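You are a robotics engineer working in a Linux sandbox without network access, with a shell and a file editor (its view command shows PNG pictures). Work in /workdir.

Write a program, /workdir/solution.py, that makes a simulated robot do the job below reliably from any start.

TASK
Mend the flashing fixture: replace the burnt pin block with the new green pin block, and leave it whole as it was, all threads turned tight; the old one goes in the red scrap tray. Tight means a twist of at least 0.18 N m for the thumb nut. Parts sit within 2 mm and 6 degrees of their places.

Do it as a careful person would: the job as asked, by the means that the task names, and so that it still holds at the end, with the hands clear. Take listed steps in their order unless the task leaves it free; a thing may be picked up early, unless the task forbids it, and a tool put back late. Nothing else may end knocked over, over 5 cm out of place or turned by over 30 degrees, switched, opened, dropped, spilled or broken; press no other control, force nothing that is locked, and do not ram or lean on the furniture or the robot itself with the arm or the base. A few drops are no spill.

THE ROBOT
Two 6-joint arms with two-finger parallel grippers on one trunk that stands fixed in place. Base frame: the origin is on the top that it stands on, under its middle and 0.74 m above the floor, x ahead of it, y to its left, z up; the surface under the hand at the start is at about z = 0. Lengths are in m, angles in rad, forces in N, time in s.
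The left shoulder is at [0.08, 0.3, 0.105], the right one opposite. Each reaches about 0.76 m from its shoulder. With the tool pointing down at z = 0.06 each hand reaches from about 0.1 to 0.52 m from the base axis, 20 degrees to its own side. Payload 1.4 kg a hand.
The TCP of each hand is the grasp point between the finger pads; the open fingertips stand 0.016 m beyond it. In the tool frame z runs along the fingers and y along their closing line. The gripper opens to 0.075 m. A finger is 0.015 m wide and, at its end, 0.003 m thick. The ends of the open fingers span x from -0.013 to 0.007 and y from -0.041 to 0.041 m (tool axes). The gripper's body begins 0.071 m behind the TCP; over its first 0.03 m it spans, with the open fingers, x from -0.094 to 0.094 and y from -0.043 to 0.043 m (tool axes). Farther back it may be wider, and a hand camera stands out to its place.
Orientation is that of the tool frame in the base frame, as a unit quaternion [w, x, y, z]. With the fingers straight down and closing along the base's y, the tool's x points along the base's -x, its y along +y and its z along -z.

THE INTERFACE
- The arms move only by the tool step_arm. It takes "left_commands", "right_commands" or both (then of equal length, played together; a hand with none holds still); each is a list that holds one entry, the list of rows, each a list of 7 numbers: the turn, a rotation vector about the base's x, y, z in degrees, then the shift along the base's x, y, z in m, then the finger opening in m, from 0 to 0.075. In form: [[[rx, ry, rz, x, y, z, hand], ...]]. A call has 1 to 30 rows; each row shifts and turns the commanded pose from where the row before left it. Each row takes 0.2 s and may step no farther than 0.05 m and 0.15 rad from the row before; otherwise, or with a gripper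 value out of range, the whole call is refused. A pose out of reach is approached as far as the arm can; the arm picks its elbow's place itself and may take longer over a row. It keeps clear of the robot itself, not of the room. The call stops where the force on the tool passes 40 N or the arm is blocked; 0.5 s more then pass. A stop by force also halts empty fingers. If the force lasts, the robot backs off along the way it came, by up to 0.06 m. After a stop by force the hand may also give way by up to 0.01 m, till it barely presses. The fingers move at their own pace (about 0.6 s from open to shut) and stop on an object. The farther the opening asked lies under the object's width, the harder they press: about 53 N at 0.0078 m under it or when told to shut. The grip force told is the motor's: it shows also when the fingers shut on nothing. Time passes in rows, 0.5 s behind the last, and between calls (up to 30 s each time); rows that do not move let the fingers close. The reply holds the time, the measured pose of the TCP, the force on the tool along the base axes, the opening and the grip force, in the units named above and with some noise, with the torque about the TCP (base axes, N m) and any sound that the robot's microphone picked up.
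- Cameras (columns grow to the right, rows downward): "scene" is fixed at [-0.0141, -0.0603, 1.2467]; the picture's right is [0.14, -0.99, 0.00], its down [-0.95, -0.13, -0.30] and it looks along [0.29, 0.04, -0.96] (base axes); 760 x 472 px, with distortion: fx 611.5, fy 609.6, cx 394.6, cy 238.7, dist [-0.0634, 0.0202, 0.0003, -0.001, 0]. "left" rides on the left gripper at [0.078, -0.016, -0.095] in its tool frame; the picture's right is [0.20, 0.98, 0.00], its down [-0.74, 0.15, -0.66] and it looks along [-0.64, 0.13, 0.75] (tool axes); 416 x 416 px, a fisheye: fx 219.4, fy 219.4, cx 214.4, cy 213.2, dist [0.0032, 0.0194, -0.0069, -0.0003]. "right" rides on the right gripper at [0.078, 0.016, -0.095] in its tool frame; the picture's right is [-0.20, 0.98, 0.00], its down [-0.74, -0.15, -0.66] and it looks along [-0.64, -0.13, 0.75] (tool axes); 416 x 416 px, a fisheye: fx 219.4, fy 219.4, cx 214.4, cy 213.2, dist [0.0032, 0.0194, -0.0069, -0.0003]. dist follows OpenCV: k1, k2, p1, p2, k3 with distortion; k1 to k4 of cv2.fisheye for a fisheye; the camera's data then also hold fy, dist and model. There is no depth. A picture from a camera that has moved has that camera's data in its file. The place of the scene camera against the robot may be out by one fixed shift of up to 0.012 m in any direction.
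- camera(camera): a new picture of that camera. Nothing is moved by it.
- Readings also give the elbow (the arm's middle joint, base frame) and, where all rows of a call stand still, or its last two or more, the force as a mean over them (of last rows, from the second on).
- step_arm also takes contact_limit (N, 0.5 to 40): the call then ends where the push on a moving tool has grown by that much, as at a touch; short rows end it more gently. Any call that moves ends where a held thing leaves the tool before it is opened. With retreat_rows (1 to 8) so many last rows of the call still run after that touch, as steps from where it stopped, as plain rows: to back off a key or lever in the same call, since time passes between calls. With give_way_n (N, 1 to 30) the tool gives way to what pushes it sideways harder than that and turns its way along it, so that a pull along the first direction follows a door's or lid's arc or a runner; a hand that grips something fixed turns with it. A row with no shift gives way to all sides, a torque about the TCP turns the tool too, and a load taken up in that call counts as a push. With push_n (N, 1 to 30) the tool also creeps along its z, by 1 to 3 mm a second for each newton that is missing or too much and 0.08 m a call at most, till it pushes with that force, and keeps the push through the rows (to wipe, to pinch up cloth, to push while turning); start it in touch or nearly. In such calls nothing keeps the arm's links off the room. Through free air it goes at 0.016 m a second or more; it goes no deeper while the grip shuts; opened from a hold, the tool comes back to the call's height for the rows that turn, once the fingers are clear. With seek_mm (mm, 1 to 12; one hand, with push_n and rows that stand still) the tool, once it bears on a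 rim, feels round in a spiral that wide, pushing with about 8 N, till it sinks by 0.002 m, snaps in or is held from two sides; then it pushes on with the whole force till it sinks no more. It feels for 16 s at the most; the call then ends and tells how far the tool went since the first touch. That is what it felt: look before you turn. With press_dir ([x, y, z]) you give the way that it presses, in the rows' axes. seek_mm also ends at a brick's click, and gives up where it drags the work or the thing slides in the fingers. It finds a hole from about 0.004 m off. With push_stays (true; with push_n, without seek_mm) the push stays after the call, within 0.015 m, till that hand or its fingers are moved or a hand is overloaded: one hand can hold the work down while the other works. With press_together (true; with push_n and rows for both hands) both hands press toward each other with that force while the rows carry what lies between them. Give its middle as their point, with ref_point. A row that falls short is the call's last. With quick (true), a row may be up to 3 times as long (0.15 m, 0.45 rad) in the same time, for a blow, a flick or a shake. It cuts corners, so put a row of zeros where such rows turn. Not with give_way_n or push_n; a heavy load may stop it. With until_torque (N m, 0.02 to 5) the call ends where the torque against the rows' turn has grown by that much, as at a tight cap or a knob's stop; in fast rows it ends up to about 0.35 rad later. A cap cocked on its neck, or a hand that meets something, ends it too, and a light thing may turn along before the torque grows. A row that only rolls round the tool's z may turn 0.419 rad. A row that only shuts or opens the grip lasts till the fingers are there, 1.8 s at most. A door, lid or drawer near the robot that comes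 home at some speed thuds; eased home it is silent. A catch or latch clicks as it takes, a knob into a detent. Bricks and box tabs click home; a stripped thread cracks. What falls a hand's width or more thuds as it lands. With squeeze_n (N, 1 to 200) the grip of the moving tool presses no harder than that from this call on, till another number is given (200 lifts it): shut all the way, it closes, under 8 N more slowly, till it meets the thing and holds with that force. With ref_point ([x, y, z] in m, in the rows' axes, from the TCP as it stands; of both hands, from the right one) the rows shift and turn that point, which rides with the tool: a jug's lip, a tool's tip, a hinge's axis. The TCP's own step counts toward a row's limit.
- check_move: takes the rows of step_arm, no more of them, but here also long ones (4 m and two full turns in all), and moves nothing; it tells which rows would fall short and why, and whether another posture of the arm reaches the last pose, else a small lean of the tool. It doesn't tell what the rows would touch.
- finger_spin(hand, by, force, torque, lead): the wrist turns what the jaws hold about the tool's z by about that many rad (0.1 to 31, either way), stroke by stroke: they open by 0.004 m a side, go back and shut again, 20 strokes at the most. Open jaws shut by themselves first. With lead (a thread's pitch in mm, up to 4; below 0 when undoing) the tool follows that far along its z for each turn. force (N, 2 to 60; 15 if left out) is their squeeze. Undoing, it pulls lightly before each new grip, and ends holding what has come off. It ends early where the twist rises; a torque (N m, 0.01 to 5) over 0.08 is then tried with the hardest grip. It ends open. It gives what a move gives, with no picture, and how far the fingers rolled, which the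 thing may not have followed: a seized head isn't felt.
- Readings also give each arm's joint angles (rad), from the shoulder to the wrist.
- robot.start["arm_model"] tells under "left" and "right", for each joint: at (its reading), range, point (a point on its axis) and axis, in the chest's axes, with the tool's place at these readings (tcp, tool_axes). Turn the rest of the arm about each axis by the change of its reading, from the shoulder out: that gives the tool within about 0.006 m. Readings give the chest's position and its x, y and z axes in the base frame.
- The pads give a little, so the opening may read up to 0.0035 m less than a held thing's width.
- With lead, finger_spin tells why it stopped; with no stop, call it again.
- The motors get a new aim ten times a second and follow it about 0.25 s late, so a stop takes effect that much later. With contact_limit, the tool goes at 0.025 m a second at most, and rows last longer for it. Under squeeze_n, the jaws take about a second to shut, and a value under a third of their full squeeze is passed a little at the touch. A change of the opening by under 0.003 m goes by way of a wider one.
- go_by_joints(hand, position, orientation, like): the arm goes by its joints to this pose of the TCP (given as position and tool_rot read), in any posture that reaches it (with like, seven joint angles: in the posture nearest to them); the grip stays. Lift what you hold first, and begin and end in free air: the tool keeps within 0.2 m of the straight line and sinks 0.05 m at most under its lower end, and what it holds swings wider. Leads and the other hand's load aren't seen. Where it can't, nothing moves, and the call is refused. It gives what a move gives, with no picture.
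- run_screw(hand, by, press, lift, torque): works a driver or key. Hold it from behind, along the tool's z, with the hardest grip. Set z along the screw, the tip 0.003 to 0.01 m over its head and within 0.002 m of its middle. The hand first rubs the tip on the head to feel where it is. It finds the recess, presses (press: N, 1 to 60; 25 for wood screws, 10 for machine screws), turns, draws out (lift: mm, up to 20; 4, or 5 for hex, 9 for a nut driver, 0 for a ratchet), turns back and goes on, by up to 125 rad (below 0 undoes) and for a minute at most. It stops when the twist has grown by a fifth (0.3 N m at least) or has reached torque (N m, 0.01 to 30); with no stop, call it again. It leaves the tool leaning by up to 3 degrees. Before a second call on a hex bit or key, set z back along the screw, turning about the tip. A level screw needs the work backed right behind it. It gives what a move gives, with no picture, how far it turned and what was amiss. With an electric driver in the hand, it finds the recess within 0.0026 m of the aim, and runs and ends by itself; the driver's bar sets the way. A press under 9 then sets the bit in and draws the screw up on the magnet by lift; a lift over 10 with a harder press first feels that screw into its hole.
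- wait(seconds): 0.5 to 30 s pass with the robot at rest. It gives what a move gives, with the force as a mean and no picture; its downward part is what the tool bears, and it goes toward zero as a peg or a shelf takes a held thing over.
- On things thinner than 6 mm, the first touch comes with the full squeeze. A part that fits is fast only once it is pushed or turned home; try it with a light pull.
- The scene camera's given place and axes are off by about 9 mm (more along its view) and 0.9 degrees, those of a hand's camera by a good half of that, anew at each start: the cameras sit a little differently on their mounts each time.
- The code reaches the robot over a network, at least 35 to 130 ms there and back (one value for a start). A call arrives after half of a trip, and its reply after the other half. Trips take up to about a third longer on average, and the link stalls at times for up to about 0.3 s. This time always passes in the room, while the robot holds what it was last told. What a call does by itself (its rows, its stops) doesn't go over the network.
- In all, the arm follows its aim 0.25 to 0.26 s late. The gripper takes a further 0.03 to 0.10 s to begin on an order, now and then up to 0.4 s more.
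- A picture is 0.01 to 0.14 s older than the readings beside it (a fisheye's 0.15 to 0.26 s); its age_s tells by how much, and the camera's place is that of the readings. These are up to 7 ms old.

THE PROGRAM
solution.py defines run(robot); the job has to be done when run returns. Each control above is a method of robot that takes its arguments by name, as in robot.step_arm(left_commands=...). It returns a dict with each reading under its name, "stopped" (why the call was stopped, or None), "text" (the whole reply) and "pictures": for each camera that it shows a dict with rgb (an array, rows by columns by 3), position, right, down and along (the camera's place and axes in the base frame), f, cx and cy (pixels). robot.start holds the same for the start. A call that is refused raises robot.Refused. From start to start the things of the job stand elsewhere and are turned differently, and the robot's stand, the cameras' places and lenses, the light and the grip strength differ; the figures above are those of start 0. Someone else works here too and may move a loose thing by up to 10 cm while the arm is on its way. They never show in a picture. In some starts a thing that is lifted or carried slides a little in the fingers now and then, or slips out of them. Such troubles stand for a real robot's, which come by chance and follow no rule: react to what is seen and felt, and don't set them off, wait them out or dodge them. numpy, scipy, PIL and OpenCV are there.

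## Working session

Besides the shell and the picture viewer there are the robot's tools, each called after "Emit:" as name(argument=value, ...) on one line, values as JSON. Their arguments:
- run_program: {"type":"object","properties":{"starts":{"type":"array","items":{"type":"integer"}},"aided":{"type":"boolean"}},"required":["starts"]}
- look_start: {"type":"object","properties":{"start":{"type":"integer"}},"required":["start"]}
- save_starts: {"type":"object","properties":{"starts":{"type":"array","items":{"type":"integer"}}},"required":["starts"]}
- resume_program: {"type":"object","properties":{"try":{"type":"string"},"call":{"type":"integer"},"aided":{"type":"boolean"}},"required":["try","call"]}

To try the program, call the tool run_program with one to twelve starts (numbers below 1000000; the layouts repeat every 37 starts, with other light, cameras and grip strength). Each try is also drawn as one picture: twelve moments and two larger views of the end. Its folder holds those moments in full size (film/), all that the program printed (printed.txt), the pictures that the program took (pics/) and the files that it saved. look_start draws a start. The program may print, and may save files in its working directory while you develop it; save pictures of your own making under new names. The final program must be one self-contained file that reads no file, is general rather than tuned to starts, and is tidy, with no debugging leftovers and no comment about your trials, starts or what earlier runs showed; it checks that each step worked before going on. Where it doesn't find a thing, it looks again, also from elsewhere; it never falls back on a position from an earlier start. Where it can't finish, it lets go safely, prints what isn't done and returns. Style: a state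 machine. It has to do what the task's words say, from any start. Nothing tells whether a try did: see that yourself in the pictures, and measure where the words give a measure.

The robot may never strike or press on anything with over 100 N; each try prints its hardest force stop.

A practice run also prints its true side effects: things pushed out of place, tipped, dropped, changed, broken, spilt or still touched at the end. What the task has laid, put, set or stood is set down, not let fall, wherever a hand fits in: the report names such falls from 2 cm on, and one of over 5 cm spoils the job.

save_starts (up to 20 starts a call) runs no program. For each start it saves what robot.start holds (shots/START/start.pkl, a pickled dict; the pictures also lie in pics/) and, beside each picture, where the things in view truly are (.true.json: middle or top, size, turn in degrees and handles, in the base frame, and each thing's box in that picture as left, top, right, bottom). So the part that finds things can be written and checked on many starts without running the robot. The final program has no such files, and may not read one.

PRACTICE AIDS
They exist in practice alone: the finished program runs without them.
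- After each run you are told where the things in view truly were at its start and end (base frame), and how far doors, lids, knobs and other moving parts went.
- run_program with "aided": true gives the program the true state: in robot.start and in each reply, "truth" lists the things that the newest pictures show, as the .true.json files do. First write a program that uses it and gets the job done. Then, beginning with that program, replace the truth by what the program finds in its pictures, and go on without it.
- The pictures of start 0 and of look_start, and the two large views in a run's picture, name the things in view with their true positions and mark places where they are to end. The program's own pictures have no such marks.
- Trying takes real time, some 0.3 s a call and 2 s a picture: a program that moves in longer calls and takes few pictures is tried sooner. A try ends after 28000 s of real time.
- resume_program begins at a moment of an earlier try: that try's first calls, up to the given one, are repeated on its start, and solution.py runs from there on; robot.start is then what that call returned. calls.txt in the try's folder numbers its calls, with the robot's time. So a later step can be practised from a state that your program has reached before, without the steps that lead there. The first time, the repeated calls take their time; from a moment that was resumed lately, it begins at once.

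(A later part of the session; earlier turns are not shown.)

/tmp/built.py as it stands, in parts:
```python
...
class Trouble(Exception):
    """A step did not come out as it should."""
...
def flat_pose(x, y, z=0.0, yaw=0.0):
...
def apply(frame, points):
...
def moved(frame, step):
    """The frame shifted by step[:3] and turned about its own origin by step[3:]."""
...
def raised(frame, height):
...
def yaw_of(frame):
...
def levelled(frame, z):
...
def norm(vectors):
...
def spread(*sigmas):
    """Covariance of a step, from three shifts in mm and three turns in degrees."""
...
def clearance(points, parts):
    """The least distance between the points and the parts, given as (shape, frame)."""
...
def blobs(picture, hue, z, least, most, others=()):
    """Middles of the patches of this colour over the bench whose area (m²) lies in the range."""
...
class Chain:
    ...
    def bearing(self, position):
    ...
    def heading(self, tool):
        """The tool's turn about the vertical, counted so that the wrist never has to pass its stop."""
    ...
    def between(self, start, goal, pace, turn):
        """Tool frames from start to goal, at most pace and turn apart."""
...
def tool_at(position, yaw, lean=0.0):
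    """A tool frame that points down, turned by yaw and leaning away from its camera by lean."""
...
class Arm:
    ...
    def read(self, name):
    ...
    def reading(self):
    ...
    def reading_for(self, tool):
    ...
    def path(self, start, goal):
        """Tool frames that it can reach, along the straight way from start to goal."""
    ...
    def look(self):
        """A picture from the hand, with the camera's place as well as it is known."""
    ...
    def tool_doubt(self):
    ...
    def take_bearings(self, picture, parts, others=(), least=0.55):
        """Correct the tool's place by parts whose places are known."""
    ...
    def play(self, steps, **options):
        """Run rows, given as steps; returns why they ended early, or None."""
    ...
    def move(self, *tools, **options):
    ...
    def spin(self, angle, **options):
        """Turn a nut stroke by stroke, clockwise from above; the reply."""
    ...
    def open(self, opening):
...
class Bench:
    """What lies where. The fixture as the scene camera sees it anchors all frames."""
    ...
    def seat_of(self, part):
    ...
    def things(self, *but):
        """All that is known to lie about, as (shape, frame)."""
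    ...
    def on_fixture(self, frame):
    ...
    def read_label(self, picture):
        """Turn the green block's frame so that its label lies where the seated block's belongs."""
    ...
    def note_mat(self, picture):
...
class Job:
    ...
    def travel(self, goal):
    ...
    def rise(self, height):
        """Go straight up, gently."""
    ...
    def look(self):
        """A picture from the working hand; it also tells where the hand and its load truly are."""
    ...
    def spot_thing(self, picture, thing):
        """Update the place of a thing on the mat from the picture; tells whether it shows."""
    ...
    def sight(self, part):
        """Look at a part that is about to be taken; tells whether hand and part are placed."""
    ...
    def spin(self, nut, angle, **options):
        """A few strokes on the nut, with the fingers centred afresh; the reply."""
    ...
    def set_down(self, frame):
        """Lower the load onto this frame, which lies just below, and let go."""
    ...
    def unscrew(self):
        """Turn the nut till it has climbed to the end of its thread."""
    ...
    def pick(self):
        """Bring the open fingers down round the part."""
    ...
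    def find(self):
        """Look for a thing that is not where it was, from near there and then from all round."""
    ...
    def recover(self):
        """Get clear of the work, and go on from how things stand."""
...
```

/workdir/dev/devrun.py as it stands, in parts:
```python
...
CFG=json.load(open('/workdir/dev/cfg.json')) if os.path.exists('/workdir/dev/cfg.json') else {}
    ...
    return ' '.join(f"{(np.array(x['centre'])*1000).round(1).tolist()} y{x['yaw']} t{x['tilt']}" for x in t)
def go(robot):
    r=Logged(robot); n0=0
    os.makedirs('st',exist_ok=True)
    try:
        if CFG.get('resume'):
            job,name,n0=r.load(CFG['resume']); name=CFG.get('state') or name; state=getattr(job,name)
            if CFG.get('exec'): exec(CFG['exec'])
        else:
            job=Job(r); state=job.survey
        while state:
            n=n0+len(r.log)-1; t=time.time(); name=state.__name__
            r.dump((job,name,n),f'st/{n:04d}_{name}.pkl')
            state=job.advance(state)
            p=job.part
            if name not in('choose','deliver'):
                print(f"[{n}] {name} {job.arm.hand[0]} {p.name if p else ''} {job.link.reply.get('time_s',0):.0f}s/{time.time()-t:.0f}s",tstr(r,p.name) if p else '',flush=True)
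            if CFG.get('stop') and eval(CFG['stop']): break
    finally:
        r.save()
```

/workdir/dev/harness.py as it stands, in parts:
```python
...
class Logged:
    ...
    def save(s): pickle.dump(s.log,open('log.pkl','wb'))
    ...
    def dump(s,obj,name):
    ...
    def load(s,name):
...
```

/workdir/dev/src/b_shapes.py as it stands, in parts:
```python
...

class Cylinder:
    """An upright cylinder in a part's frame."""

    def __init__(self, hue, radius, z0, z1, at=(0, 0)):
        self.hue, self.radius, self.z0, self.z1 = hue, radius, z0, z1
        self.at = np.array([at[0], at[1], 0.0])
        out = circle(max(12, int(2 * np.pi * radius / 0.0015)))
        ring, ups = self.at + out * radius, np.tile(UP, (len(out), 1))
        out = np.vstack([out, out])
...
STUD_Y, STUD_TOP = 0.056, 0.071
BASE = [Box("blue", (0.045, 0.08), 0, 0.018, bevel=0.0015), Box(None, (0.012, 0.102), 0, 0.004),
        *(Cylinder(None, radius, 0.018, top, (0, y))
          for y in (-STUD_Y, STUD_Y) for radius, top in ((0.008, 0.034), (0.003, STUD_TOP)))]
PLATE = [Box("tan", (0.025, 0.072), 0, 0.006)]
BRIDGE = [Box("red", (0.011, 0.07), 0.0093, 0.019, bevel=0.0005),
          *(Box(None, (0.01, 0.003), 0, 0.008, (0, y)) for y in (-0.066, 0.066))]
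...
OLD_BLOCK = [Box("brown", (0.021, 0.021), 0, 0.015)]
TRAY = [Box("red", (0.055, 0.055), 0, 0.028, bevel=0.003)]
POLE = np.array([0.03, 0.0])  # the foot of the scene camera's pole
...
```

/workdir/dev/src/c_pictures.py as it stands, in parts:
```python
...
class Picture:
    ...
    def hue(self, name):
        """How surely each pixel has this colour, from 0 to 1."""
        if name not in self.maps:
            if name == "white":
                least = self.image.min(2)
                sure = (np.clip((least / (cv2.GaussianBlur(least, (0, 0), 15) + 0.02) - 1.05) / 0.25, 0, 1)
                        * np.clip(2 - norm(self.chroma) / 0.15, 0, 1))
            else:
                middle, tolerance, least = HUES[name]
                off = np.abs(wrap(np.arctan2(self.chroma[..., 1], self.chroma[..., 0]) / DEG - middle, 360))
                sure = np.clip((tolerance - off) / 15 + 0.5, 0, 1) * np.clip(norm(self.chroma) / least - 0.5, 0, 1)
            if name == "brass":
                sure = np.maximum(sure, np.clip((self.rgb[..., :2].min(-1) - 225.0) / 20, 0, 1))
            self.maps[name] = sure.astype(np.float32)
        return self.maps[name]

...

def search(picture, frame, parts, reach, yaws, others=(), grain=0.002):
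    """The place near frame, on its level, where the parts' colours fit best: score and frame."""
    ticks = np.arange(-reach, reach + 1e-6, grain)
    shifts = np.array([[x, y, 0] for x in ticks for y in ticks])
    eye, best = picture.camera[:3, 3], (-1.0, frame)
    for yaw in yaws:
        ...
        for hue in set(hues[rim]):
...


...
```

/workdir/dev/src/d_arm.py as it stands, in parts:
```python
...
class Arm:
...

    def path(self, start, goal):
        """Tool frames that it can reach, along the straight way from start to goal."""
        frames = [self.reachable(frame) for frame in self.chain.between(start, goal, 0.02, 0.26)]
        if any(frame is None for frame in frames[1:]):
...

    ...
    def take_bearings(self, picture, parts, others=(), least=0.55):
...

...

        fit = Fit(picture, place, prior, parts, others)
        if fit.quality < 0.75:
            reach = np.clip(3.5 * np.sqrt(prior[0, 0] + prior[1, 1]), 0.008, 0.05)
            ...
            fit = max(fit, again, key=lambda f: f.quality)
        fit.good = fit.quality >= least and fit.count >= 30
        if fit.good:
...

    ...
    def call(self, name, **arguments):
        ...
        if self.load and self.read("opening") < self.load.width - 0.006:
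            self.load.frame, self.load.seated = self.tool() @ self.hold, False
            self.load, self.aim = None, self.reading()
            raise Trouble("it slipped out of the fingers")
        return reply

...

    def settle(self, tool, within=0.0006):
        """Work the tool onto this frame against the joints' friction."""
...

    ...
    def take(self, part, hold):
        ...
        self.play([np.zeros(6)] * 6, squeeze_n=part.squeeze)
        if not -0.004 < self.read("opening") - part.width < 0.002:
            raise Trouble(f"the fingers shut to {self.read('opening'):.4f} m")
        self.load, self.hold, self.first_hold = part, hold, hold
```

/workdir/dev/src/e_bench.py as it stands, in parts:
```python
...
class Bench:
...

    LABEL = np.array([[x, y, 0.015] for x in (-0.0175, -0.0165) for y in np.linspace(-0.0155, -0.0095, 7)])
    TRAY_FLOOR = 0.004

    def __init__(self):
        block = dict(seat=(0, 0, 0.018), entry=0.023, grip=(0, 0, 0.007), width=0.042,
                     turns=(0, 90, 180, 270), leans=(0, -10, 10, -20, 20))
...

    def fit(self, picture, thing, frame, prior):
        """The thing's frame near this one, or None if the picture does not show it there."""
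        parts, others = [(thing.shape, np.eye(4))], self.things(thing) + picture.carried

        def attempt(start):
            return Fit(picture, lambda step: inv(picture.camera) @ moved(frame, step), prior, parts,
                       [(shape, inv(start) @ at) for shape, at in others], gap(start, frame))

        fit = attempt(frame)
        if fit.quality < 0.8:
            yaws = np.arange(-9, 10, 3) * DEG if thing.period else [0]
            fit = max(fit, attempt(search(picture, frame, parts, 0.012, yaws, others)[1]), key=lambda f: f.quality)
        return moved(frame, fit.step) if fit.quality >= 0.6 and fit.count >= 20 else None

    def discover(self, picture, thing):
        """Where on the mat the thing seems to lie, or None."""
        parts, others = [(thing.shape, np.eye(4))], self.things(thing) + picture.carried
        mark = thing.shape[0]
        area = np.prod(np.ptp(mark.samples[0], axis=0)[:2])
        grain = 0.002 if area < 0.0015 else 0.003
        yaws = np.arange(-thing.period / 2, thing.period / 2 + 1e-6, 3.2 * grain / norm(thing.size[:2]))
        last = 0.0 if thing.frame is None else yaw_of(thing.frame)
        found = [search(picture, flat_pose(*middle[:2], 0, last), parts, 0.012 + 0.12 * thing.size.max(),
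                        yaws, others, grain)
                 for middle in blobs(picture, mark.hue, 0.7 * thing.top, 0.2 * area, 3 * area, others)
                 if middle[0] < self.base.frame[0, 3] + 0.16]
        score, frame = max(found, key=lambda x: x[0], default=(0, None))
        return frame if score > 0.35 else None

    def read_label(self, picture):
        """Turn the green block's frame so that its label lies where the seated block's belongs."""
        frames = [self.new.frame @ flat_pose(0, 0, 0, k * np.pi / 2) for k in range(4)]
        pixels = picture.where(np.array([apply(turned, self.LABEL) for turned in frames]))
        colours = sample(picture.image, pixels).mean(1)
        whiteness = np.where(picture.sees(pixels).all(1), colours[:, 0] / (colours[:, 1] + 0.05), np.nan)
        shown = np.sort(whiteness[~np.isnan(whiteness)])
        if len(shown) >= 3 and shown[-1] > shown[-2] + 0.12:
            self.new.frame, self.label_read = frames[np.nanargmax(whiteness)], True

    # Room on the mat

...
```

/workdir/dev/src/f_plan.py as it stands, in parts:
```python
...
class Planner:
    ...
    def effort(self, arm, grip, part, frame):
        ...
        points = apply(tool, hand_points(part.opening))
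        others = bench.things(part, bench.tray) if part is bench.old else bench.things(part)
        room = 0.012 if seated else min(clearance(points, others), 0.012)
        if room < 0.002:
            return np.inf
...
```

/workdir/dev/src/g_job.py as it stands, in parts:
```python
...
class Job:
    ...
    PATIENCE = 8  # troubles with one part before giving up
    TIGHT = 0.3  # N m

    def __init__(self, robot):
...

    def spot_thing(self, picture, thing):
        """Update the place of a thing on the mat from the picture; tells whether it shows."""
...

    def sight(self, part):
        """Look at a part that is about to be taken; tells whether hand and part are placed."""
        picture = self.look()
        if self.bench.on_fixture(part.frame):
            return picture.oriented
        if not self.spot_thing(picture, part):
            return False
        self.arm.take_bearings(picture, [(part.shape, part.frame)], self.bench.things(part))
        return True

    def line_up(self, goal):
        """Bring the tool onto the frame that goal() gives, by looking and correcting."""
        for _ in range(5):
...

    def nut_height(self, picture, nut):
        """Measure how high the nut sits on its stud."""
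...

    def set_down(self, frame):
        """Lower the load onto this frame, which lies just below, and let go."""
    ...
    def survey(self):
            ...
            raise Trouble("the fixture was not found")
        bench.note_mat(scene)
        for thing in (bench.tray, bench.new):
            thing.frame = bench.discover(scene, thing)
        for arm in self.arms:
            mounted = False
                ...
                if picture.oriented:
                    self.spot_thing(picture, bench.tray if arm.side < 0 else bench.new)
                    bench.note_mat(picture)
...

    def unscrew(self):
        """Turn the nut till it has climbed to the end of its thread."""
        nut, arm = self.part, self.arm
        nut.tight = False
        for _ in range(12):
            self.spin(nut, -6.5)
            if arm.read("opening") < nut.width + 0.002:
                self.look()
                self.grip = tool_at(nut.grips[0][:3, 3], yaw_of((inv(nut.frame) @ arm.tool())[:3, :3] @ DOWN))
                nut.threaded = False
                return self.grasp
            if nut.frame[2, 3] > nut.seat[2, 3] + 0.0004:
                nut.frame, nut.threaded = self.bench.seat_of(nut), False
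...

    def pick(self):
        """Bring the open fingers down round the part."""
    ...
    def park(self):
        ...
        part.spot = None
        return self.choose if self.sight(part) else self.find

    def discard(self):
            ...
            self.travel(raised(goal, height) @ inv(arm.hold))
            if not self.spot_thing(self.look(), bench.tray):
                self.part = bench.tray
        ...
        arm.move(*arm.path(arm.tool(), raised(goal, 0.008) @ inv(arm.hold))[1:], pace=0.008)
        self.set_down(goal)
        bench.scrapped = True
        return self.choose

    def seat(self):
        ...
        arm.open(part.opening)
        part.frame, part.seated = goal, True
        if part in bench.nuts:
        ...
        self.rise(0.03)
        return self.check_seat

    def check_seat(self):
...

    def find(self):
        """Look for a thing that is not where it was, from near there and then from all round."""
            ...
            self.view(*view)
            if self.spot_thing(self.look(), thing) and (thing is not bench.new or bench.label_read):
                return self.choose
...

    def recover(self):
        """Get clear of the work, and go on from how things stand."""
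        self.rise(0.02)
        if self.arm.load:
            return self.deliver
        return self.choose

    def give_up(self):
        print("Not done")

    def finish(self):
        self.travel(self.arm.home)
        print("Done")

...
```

View /workdir/v/a.png

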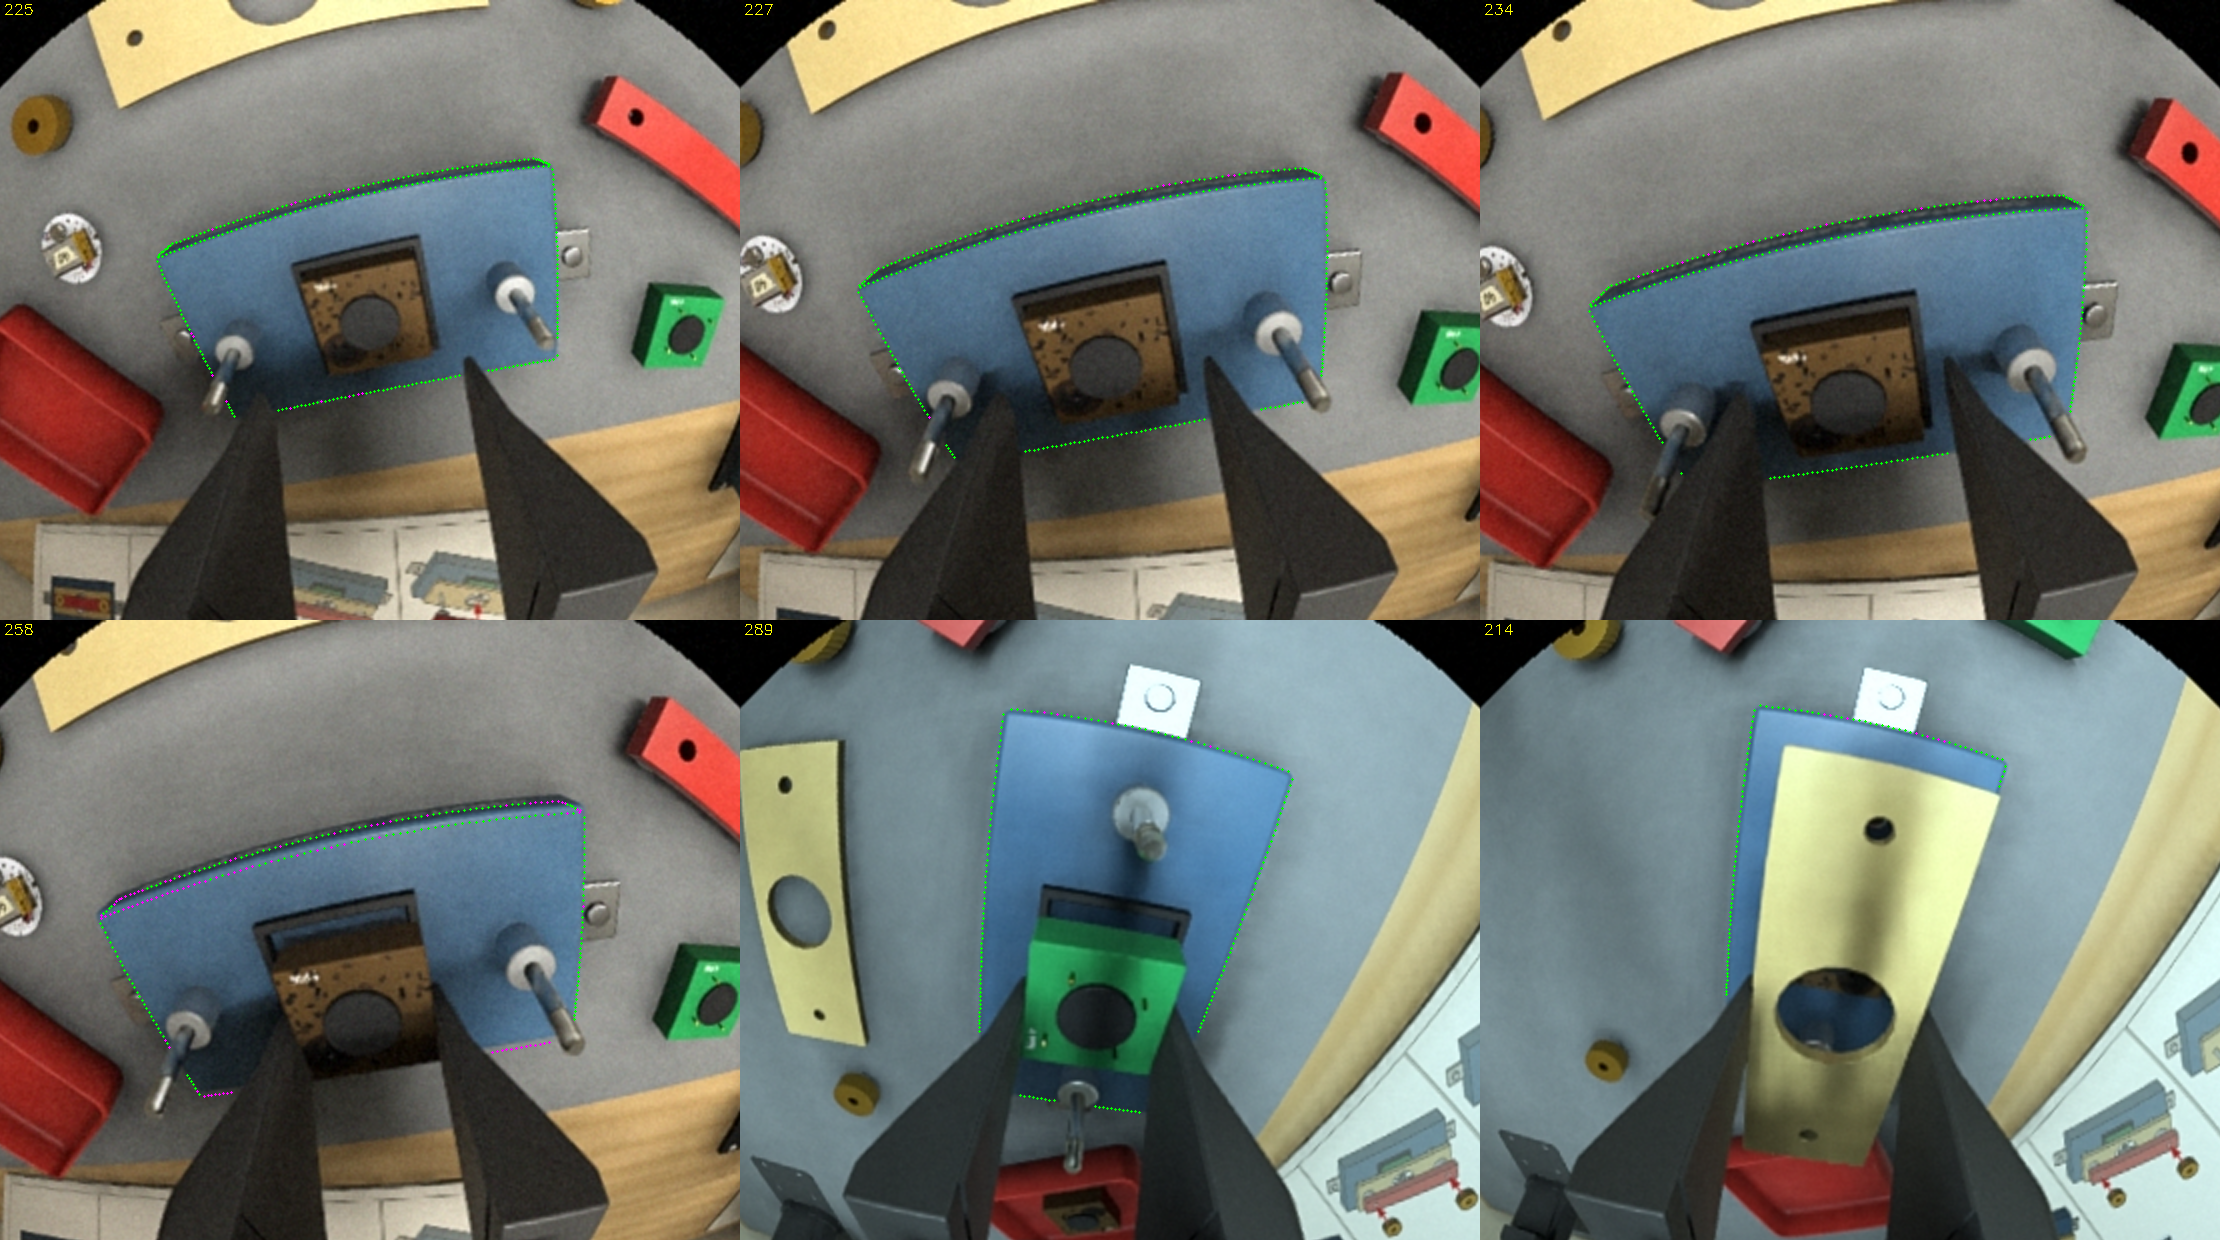

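```bash
cd /workdir/dev/src; cat > ../ed.py <<'E'
def sub(f,a,b):
    f='/workdir/dev/src/'+[x for x in __import__('os').listdir('/workdir/dev/src') if x.startswith(f)][0]
    s=open(f).read(); assert s.count(a)==1,(f,s.count(a),a); open(f,'w').write(s.replace(a,b))
def cut(f,a,z,b):
    """replace from a up to (not including) z"""
    f='/workdir/dev/src/'+[x for x in __import__('os').listdir('/workdir/dev/src') if x.startswith(f)][0]
    s=open(f).read(); assert s.count(a)==1,(f,s.count(a),a); i=s.index(a); j=s.index(z,i+1) if z else len(s); open(f,'w').write(s[:i]+b+s[j:])
E
cd ..; python3 - <<'E'
from ed import *
sub('b','''class Cylinder:''','''class Tub(Box):
    """A box that is open at the top."""

    def __init__(self, hue, half, height, wall):
        super().__init__(hue, (half, half), 0, height, bevel=wall)
        self.walls = [Box(None, np.roll((wall / 2, half), k), 0, height, np.roll((side * (half - wall / 2), 0), k))
                      for k in (0, 1) for side in (-1, 1)]

    def hides(self, eye, points, grow):
        return np.any([wall.hides(eye, points, grow) for wall in self.walls], axis=0)

    def distance(self, points):
        return np.min([wall.distance(points) for wall in self.walls], axis=0)


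class Cylinder:''')
sub('b','TRAY = [Box("red", (0.055, 0.055), 0, 0.028, bevel=0.003)]','TRAY = [Tub("red", 0.055, 0.028, 0.003)]')
cut('b','BASE = [','PLATE = ','''BASE = [Box("blue", (0.045, 0.08), 0, 0.018, bevel=0.0015), Box(None, (0.012, 0.102), 0, 0.004),
        Box("not blue", (0.0248, 0.0248), 0.018, 0.022),
        *(Cylinder(hue, radius, z0, z1, (0, y)) for y in (-STUD_Y, STUD_Y) for hue, radius, z0, z1 in
          ((None, 0.008, 0.018, 0.03), ("not blue", 0.008, 0.0339, 0.034), (None, 0.003, 0.034, STUD_TOP)))]
''')
sub('c','''            else:
                middle, tolerance, least''','''            elif name == "not blue":
                sure = 1 - self.hue("blue")
            else:
                middle, tolerance, least''')
sub('c','''def search(picture''','''def best_fit(picture, place, prior, parts, others, guess):
    """The fit from the expected place or, if that is poor, the best of several; guess() gives a step."""
    fit = Fit(picture, place, prior, parts, others)
    if fit.quality < 0.8:
        fit = max(fit, Fit(picture, place, prior, parts, others, guess()), key=lambda f: f.quality)
    if 0.3 < fit.quality < 0.88:
        nudges = 0.002 * np.vstack([np.eye(6)[:2], -np.eye(6)[:2]])
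        fit = max(fit, *(Fit(picture, place, prior, parts, others, fit.step + nudge, (2, 2, 2)) for nudge in nudges),
                  key=lambda f: f.quality)
    return fit


def search(picture''')
cut('d','        fit = Fit(picture, place, prior, parts, others)\n','        fit.good =','''        def guess():
            reach, middle = np.clip(3.5 * np.sqrt(prior[0, 0] + prior[1, 1]), 0.008, 0.05), parts[0][1]
            _, seen = search(picture, middle, [(shape, inv(middle) @ at) for shape, at in parts], reach,
                             np.array([-3, 0, 3]) * DEG, others)
            return gap(middle @ inv(seen) @ tool, tool)

        fit = best_fit(picture, place, prior, parts, others, guess)
''')
sub('d','''    def settle(self''','''    def roll(self, start, end, **options):
        """Wait for the fingers to get to their opening, then turn briskly on the spot."""
        readings = [self.reading_for(frame) for frame in self.path(start, end, 0.35)[1:]]
        steps = [gap(after, before) for before, after in zip([self.aim] + readings, readings)]
        why = self.play([np.zeros(6), *steps, np.zeros(6)], quick=True, **options)
        if why:
            raise Trouble(f"the {self.hand} wrist did not get round: {why}")

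    def settle(self''')
sub('d','def path(self, start, goal):','def path(self, start, goal, turn=0.26):')
sub('d','between(start, goal, 0.02, 0.26)','between(start, goal, 0.02, turn)')
sub('d','''        if not -0.004 < self.read("opening") - part.width < 0.002:
            raise Trouble(f"the fingers shut to {self.read('opening'):.4f} m")
''','''        opening = self.read("opening")
        if not -0.004 < opening - part.width < 0.002:
            self.open(part.opening)
            raise Trouble(f"the fingers shut to {opening:.4f} m")
''')
sub('d','''            self.load.frame, self.load.seated = self.tool() @ self.hold, False
            self.load, self.aim = None, self.reading()
''','''            self.load.frame, self.load, self.aim = self.tool() @ self.hold, None, self.reading()
''')
sub('e','entry=0.023, grip=(0, 0, 0.007)','entry=0.022, grip=(0, 0, 0.0085)')
cut('e','    def fit(self, picture, thing, frame, prior):','    def read_label','''    def fit(self, picture, thing, frame, prior):
        """How well the picture shows the thing near this frame, from 0 to 1, and its frame there."""
        parts, others = [(thing.shape, np.eye(4))], self.things(thing) + picture.carried

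        def guess():
            yaws = np.arange(-9, 10, 3) * DEG if thing.period else [0]
            return gap(search(picture, frame, parts, 0.012, yaws, others)[1], frame)

        fit = best_fit(picture, lambda step: inv(picture.camera) @ moved(frame, step), prior, parts,
                       [(shape, inv(frame) @ at) for shape, at in others], guess)
        return fit.quality * (fit.count >= 20), moved(frame, fit.step)

    def discover(self, picture, thing, level=0.0):
        """Where the thing seems to lie, on the mat or on this level of the fixture; or None."""
        parts, others = [(thing.shape, np.eye(4))], self.things(thing) + picture.carried
        mark = thing.shape[0]
        area = np.prod(np.ptp(mark.samples[0], axis=0)[:2])
        grain = 0.002 if area < 0.0015 else 0.003
        yaws = np.arange(-thing.period / 2, thing.period / 2 + 1e-6, 3.2 * grain / norm(thing.size[:2]))
        last = 0.0 if thing.frame is None else yaw_of(thing.frame)
        frames = [flat_pose(*middle[:2], level, last)
                  for middle in blobs(picture, mark.hue, level + 0.7 * thing.top, 0.2 * area, 3 * area, others)]
        found = [search(picture, frame, parts, 0.012 + 0.12 * thing.size.max(), yaws, others, grain)
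                 for frame in frames
                 if (self.on_fixture(frame) if level else frame[0, 3] < self.base.frame[0, 3] + 0.17)]
        score, frame = max(found, key=lambda x: x[0], default=(0, None))
        return frame if score > 0.35 else None

    def locate(self, picture, thing):
        """Update where a loose thing lies: about where it was, or else anywhere; tells whether it shows."""
        def best_of(frames):
            return max((self.fit(picture, thing, frame, self.TILTED if frame[2, 3] > 0.01 else self.LEVEL)
                        for frame in frames if frame is not None), key=lambda x: x[0], default=(0, None))

        quality, frame = best_of(self.resting(thing))
        if quality < 0.75:
            levels = self.LEVELS if isinstance(thing, Part) else [0]
            better, elsewhere = best_of(self.discover(picture, thing, level) for level in levels)
            if better > max(quality + 0.1, 0.6):
                quality, frame = better, elsewhere
                self.label_read &= thing is not self.new
        if quality < 0.6:
            return False
        thing.frame = frame if frame[2, 3] > 0.01 else levelled(frame, self.floor(thing, frame))
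        if thing is self.new and not self.label_read and norm(picture.camera[:3, 3] - frame[:3, 3]) < 0.22:
            self.read_label(picture)
        if isinstance(thing, Part):
            self.note_seat(thing)
        return True

    def floor(self, thing, frame):
        """The height of the tray's floor if the thing lies over it, else that of the mat."""
        if thing is self.tray or self.tray.frame is None:
            return 0.0
        return self.TRAY_FLOOR * (np.abs(apply(inv(self.tray.frame), frame[:3, 3])[:2]) < 0.04).all()

    def resting(self, thing):
        """Frames in which the thing may have come to rest from where it last was."""
        frame = thing.frame
        if frame is None:
            return []
        if thing is self.tray or not self.on_fixture(frame):
            return [levelled(frame, self.floor(thing, frame))]
        seat = levelled(frame, thing.seat[2, 3])
        return [seat, frame] if norm(gap(seat, self.seat_of(thing))[:2]) < 0.006 else [frame]

    def note_seat(self, part):
        """Tell from a part's frame whether it sits in its place."""
        off = gap(part.frame, self.seat_of(part))
        turn = abs(off[5]) if part.period else 0
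        part.seated = norm(off[:2]) < 0.0018 and abs(off[2]) < 0.002 and max(norm(off[3:5]), turn) < 4.5 * DEG
        if part.seated:
            part.frame = self.seat_of(part)
        if part is self.old:
            self.scrapped = part.frame[2, 3] == self.TRAY_FLOOR

''')
sub('e','''    TRAY_FLOOR = 0.004
''','''    TRAY_FLOOR = 0.004
    LEVELS = (0, 0.018, 0.033, 0.04, 0.059)  # the mat and the tops of base, block, plate and bridge
    LEVEL, TILTED = spread(6, 6, 1.5, 1, 1, 6), spread(4, 4, 3, 4, 4, 6)  # how a thing on the mat or fixture may lie
''')
sub('f','''        others = bench.things(part, bench.tray) if part is bench.old else bench.things(part)
        room = 0.012 if seated else min(clearance(points, others), 0.012)
        if room < 0.002:''','''        room = 0.012 if seated else min(clearance(points, bench.things(part)), 0.012)
        if room < 0.002:''')
cut('g','    def spot_thing(self','    def line_up','''    def sight(self, part):
        """Look at a part that the hand is near; tells whether both are placed."""
        picture = self.look()
        if part.seated:
            return picture.oriented
        if not self.bench.locate(picture, part):
            return False
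        if not self.bench.on_fixture(part.frame):
            self.arm.take_bearings(picture, [(part.shape, part.frame)], self.bench.things(part))
        return True

''')
cut('g','    def nut_height(self','    def set_down','''    def nut_height(self, nut):
        """Look how high the nut sits on its stud."""
        picture = self.look()
        quality, frame = self.bench.fit(picture, nut, nut.frame, spread(0.3, 0.3, 3, 0.5, 0.5, 0.1))
        if quality < 0.5 or not picture.oriented:
            raise Trouble("it does not show on its stud")
        return frame[2, 3]

    def on_nut(self, nut, turn):
        """The tool frame for gripping the nut with the wrist turned by so much."""
        place = nut.frame[:3, 3] + nut.grips[0][:3, 3]
        return tool_at(place, self.arm.chain.bearing(place) + turn)

    def wind_up(self, nut, turn):
        """Bring the open fingers round the nut with the wrist turned by so much; the nut's height."""
        arm, tool = self.arm, self.on_nut(nut, turn)
        arm.opening = nut.opening
        if norm(gap(tool, arm.tool())[:3]) > 0.01:
            self.travel(raised(tool, 0.025))
            self.nut_height(nut)
            arm.move(*arm.path(arm.tool(), tool)[1:], pace=0.008)
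        else:
            arm.roll(tool_at(tool[:3, 3], arm.chain.heading(arm.tool())), tool)
        height = self.nut_height(nut)
        arm.settle(arm.path(arm.tool(), tool)[-1], 0.0015)
        return height

    def stroke(self, nut, sense, squeeze):
        """Turn the nut by one swing of the wrist, down the thread if sense is 1 and up if it is -1."""
        arm, start = self.arm, self.on_nut(nut, sense * self.SWING)
        self.wind_up(nut, sense * self.SWING)
        nut.frame = raised(nut.frame, -sense * self.SWING / np.pi * nut.PITCH)
        arm.opening = 0.0
        arm.roll(start, self.on_nut(nut, -sense * self.SWING), squeeze_n=squeeze)
        if abs(arm.read("opening") - nut.width) > 0.004:
            raise Trouble("the fingers have lost it")

''')
sub('g','''    TIGHT = 0.3  # N m
''','''    SWING = 100 * DEG  # of the wrist, to either side
    TIGHT = 0.3  # N m
''')
sub('g','''        bench.note_mat(scene)
''','')
sub('g','self.spot_thing(picture, bench.tray if arm.side < 0 else bench.new)','''for thing in (bench.tray, bench.new):
                        if thing.frame is None or norm(thing.frame[:2, 3] - picture.camera[:2, 3]) < 0.15:
                            bench.locate(picture, thing)''')
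cut('g','    def unscrew(self):','    def pick(self):','''    def unscrew(self):
        """Turn the nut till it has climbed to the end of its thread."""
        nut, arm = self.part, self.arm
        nut.tight = False
        while nut.frame[2, 3] < nut.seat[2, 3] + 0.0003:
            self.stroke(nut, -1, nut.squeeze)
        nut.frame, nut.threaded = self.bench.seat_of(nut), False
        self.wind_up(nut, 0.6 * self.SWING)
        self.grip = inv(nut.frame) @ self.on_nut(nut, 0.6 * self.SWING)
        return self.grasp

''')
sub('g','if not self.spot_thing(self.look(), bench.tray):','if not bench.locate(self.look(), bench.tray):')
sub('g','''        self.set_down(goal)
        bench.scrapped = True
        return self.choose
''','''        self.set_down(goal)
        return self.check
''')
sub('g','''        return self.choose if self.sight(part) else self.find
''','''        return self.check
''')
cut('g','        part.frame, part.seated = goal, True','    def find(self):','''        part.frame = self.bench.seat_of(part)
        self.rise(0.03)
        return self.check

    def check(self):
        """See how the part that has left the fingers lies."""
        self.part.seated = False
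        return self.choose if self.sight(self.part) else self.find

    def screw(self):
        """Run the nut down with a light grip, which slips before it could do harm."""
        nut = self.part
        nut.threaded = True
        for _ in range(3):
            while nut.frame[2, 3] > nut.HOME + 0.0003:
                self.stroke(nut, 1, 12)
            height = self.wind_up(nut, 0.75 * self.SWING)
            if height < nut.HOME + 0.0012:
                return self.tighten
            nut.frame = levelled(nut.frame, height)
        raise Trouble("it does not run down")

    def tighten(self):
        """Turn the nut till it takes the torque, and takes it again without turning."""
        nut, stopped = self.part, False
        nut.frame = levelled(nut.frame, nut.HOME)
        for _ in range(6):
            reply = self.arm.spin(4.5, torque=self.TIGHT)
            before, stopped = stopped, "torque" in (reply["stopped"] or "")
            height = self.wind_up(nut, 0.75 * self.SWING)
            if before and stopped and reply["fingers rolled"] < 0.8 and height < nut.HOME + 0.0012:
                nut.tight = True
                self.rise(0.02)
                return self.choose
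        raise Trouble("it does not come tight")

''')
sub('g','if self.spot_thing(self.look(), thing) and','if bench.locate(self.look(), thing) and')
cut('g','    def recover(self):','    def give_up','''    def recover(self):
        """Get clear of the work, and go on from how things stand."""
        arm, part = self.arm, self.part
        if part is None:
            return self.survey
        if not arm.load:
            arm.open(max(arm.opening, 0.04))
        self.rise(0.025)
        if arm.load:
            return self.deliver
        return self.choose if part.seated else self.check

''')
E
python3 - <<'E'
s=open('/workdir/dev/devrun.py').read()
s=s.replace("def go(robot):\n    r=Logged(robot); n0=0","""def hooks(r,N):
    V=CFG.get('verbose')
    r.looks=[]
    tb=Arm.take_bearings
    def take(self,p,parts,others=(),least=.55):
        cam=p.camera; f=tb(self,p,parts,others,least)
        r.looks.append(dict(n=N(),hand=self.hand,before=cam,camera=p.camera,mount=self.mount,opening=float(self.read('opening')),parts=parts,others=others,quality=f.quality,count=f.count,step=f.step,pixels=getattr(f,'pixels',None),met=getattr(f,'met',None),hold=self.hold if self.load else None,load=self.load and self.load.name,tool=self.tool(),doubt=self.tool_doubt()))
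        return f
    Arm.take_bearings=take
    lo=Arm.lower
    def lower(self,tool,expected):
        x=lo(self,tool,expected); print(f'    [{N()}] lower {x} z-expected {(self.tool()[2,3]-expected)*1000:.1f} xy {gap(self.tool(),tool)[:2]*1000}'); return x
    Arm.lower=lower
    nh=Job.nut_height
    def nut_height(self,nut):
        h=nh(self,nut); r.nh.append(f'{h*1000:.1f}/{nut.frame[2,3]*1000:.1f}'); return h
    Job.nut_height=nut_height; r.nh=[]
    ns=Bench.note_seat
    def note_seat(self,part):
        off=gap(part.frame,self.seat_of(part)); ns(self,part)
        if norm(off[:3])<.02: print(f'    [{N()}] seat off {off[:3]*1000} {off[3:]/DEG} {part.seated}')
    Bench.note_seat=note_seat
def go(robot):
    r=Logged(robot); n0=0; hooks(r,lambda:n0+len(r.log)-1)""")
s=s.replace("            if CFG.get('stop')","            if r.nh: print('    nut',*r.nh); r.nh.clear()\n            if CFG.get('stop')")
s=s.replace("        r.save()","        r.save(); pickle.dump(r.looks,open('looks.pkl','wb'))")
s=s.replace("""            if name not in('choose','deliver'):
                print(""","""            if name not in('choose','deliver'):
                print(""")
open('/workdir/dev/devrun.py','w').write(s)
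E
python3 t4.py 013 0223_pick 0255_grasp 0287_seat 2>&1 | tail -8; echo '{"stop":"sum(job.troubles.values())>=2 or name==\"park\""}' > cfg.json
```

```text
225 q0.94/234 step [-0.04 -1.56 -0.37] [-0.32 -0.37 -0.23] sig [0.42 0.76 0.31] [0.4  0.32 0.14]
227 q0.97/219 step [0.3  0.59 0.13] [ 0.05 -0.17  0.05] sig [0.21 0.54 0.24] [0.36 0.26 0.13]
234 q0.92/208 step [ 0.87 -0.59 -0.05] [ 0.03  0.07 -0.15] sig [0.15 0.48 0.22] [0.35 0.23 0.13]
258 q0.92/194 step [1.81 0.72 0.36] [ 0.17 -0.23 -0.16] sig [0.17 0.43 0.24] [0.31 0.23 0.12]
289 q0.97/180 step [-0.63  1.06 -0.14] [ 0.05  0.11 -0.21] sig [0.52 0.29 0.28] [0.24 0.49 0.15]
Trouble('it slipped out of the fingers')
```

```bash
cd /workdir/dev; echo '{"stop":"sum(job.troubles.values())>=3"}' > cfg.json
```

```text
(no output)
```

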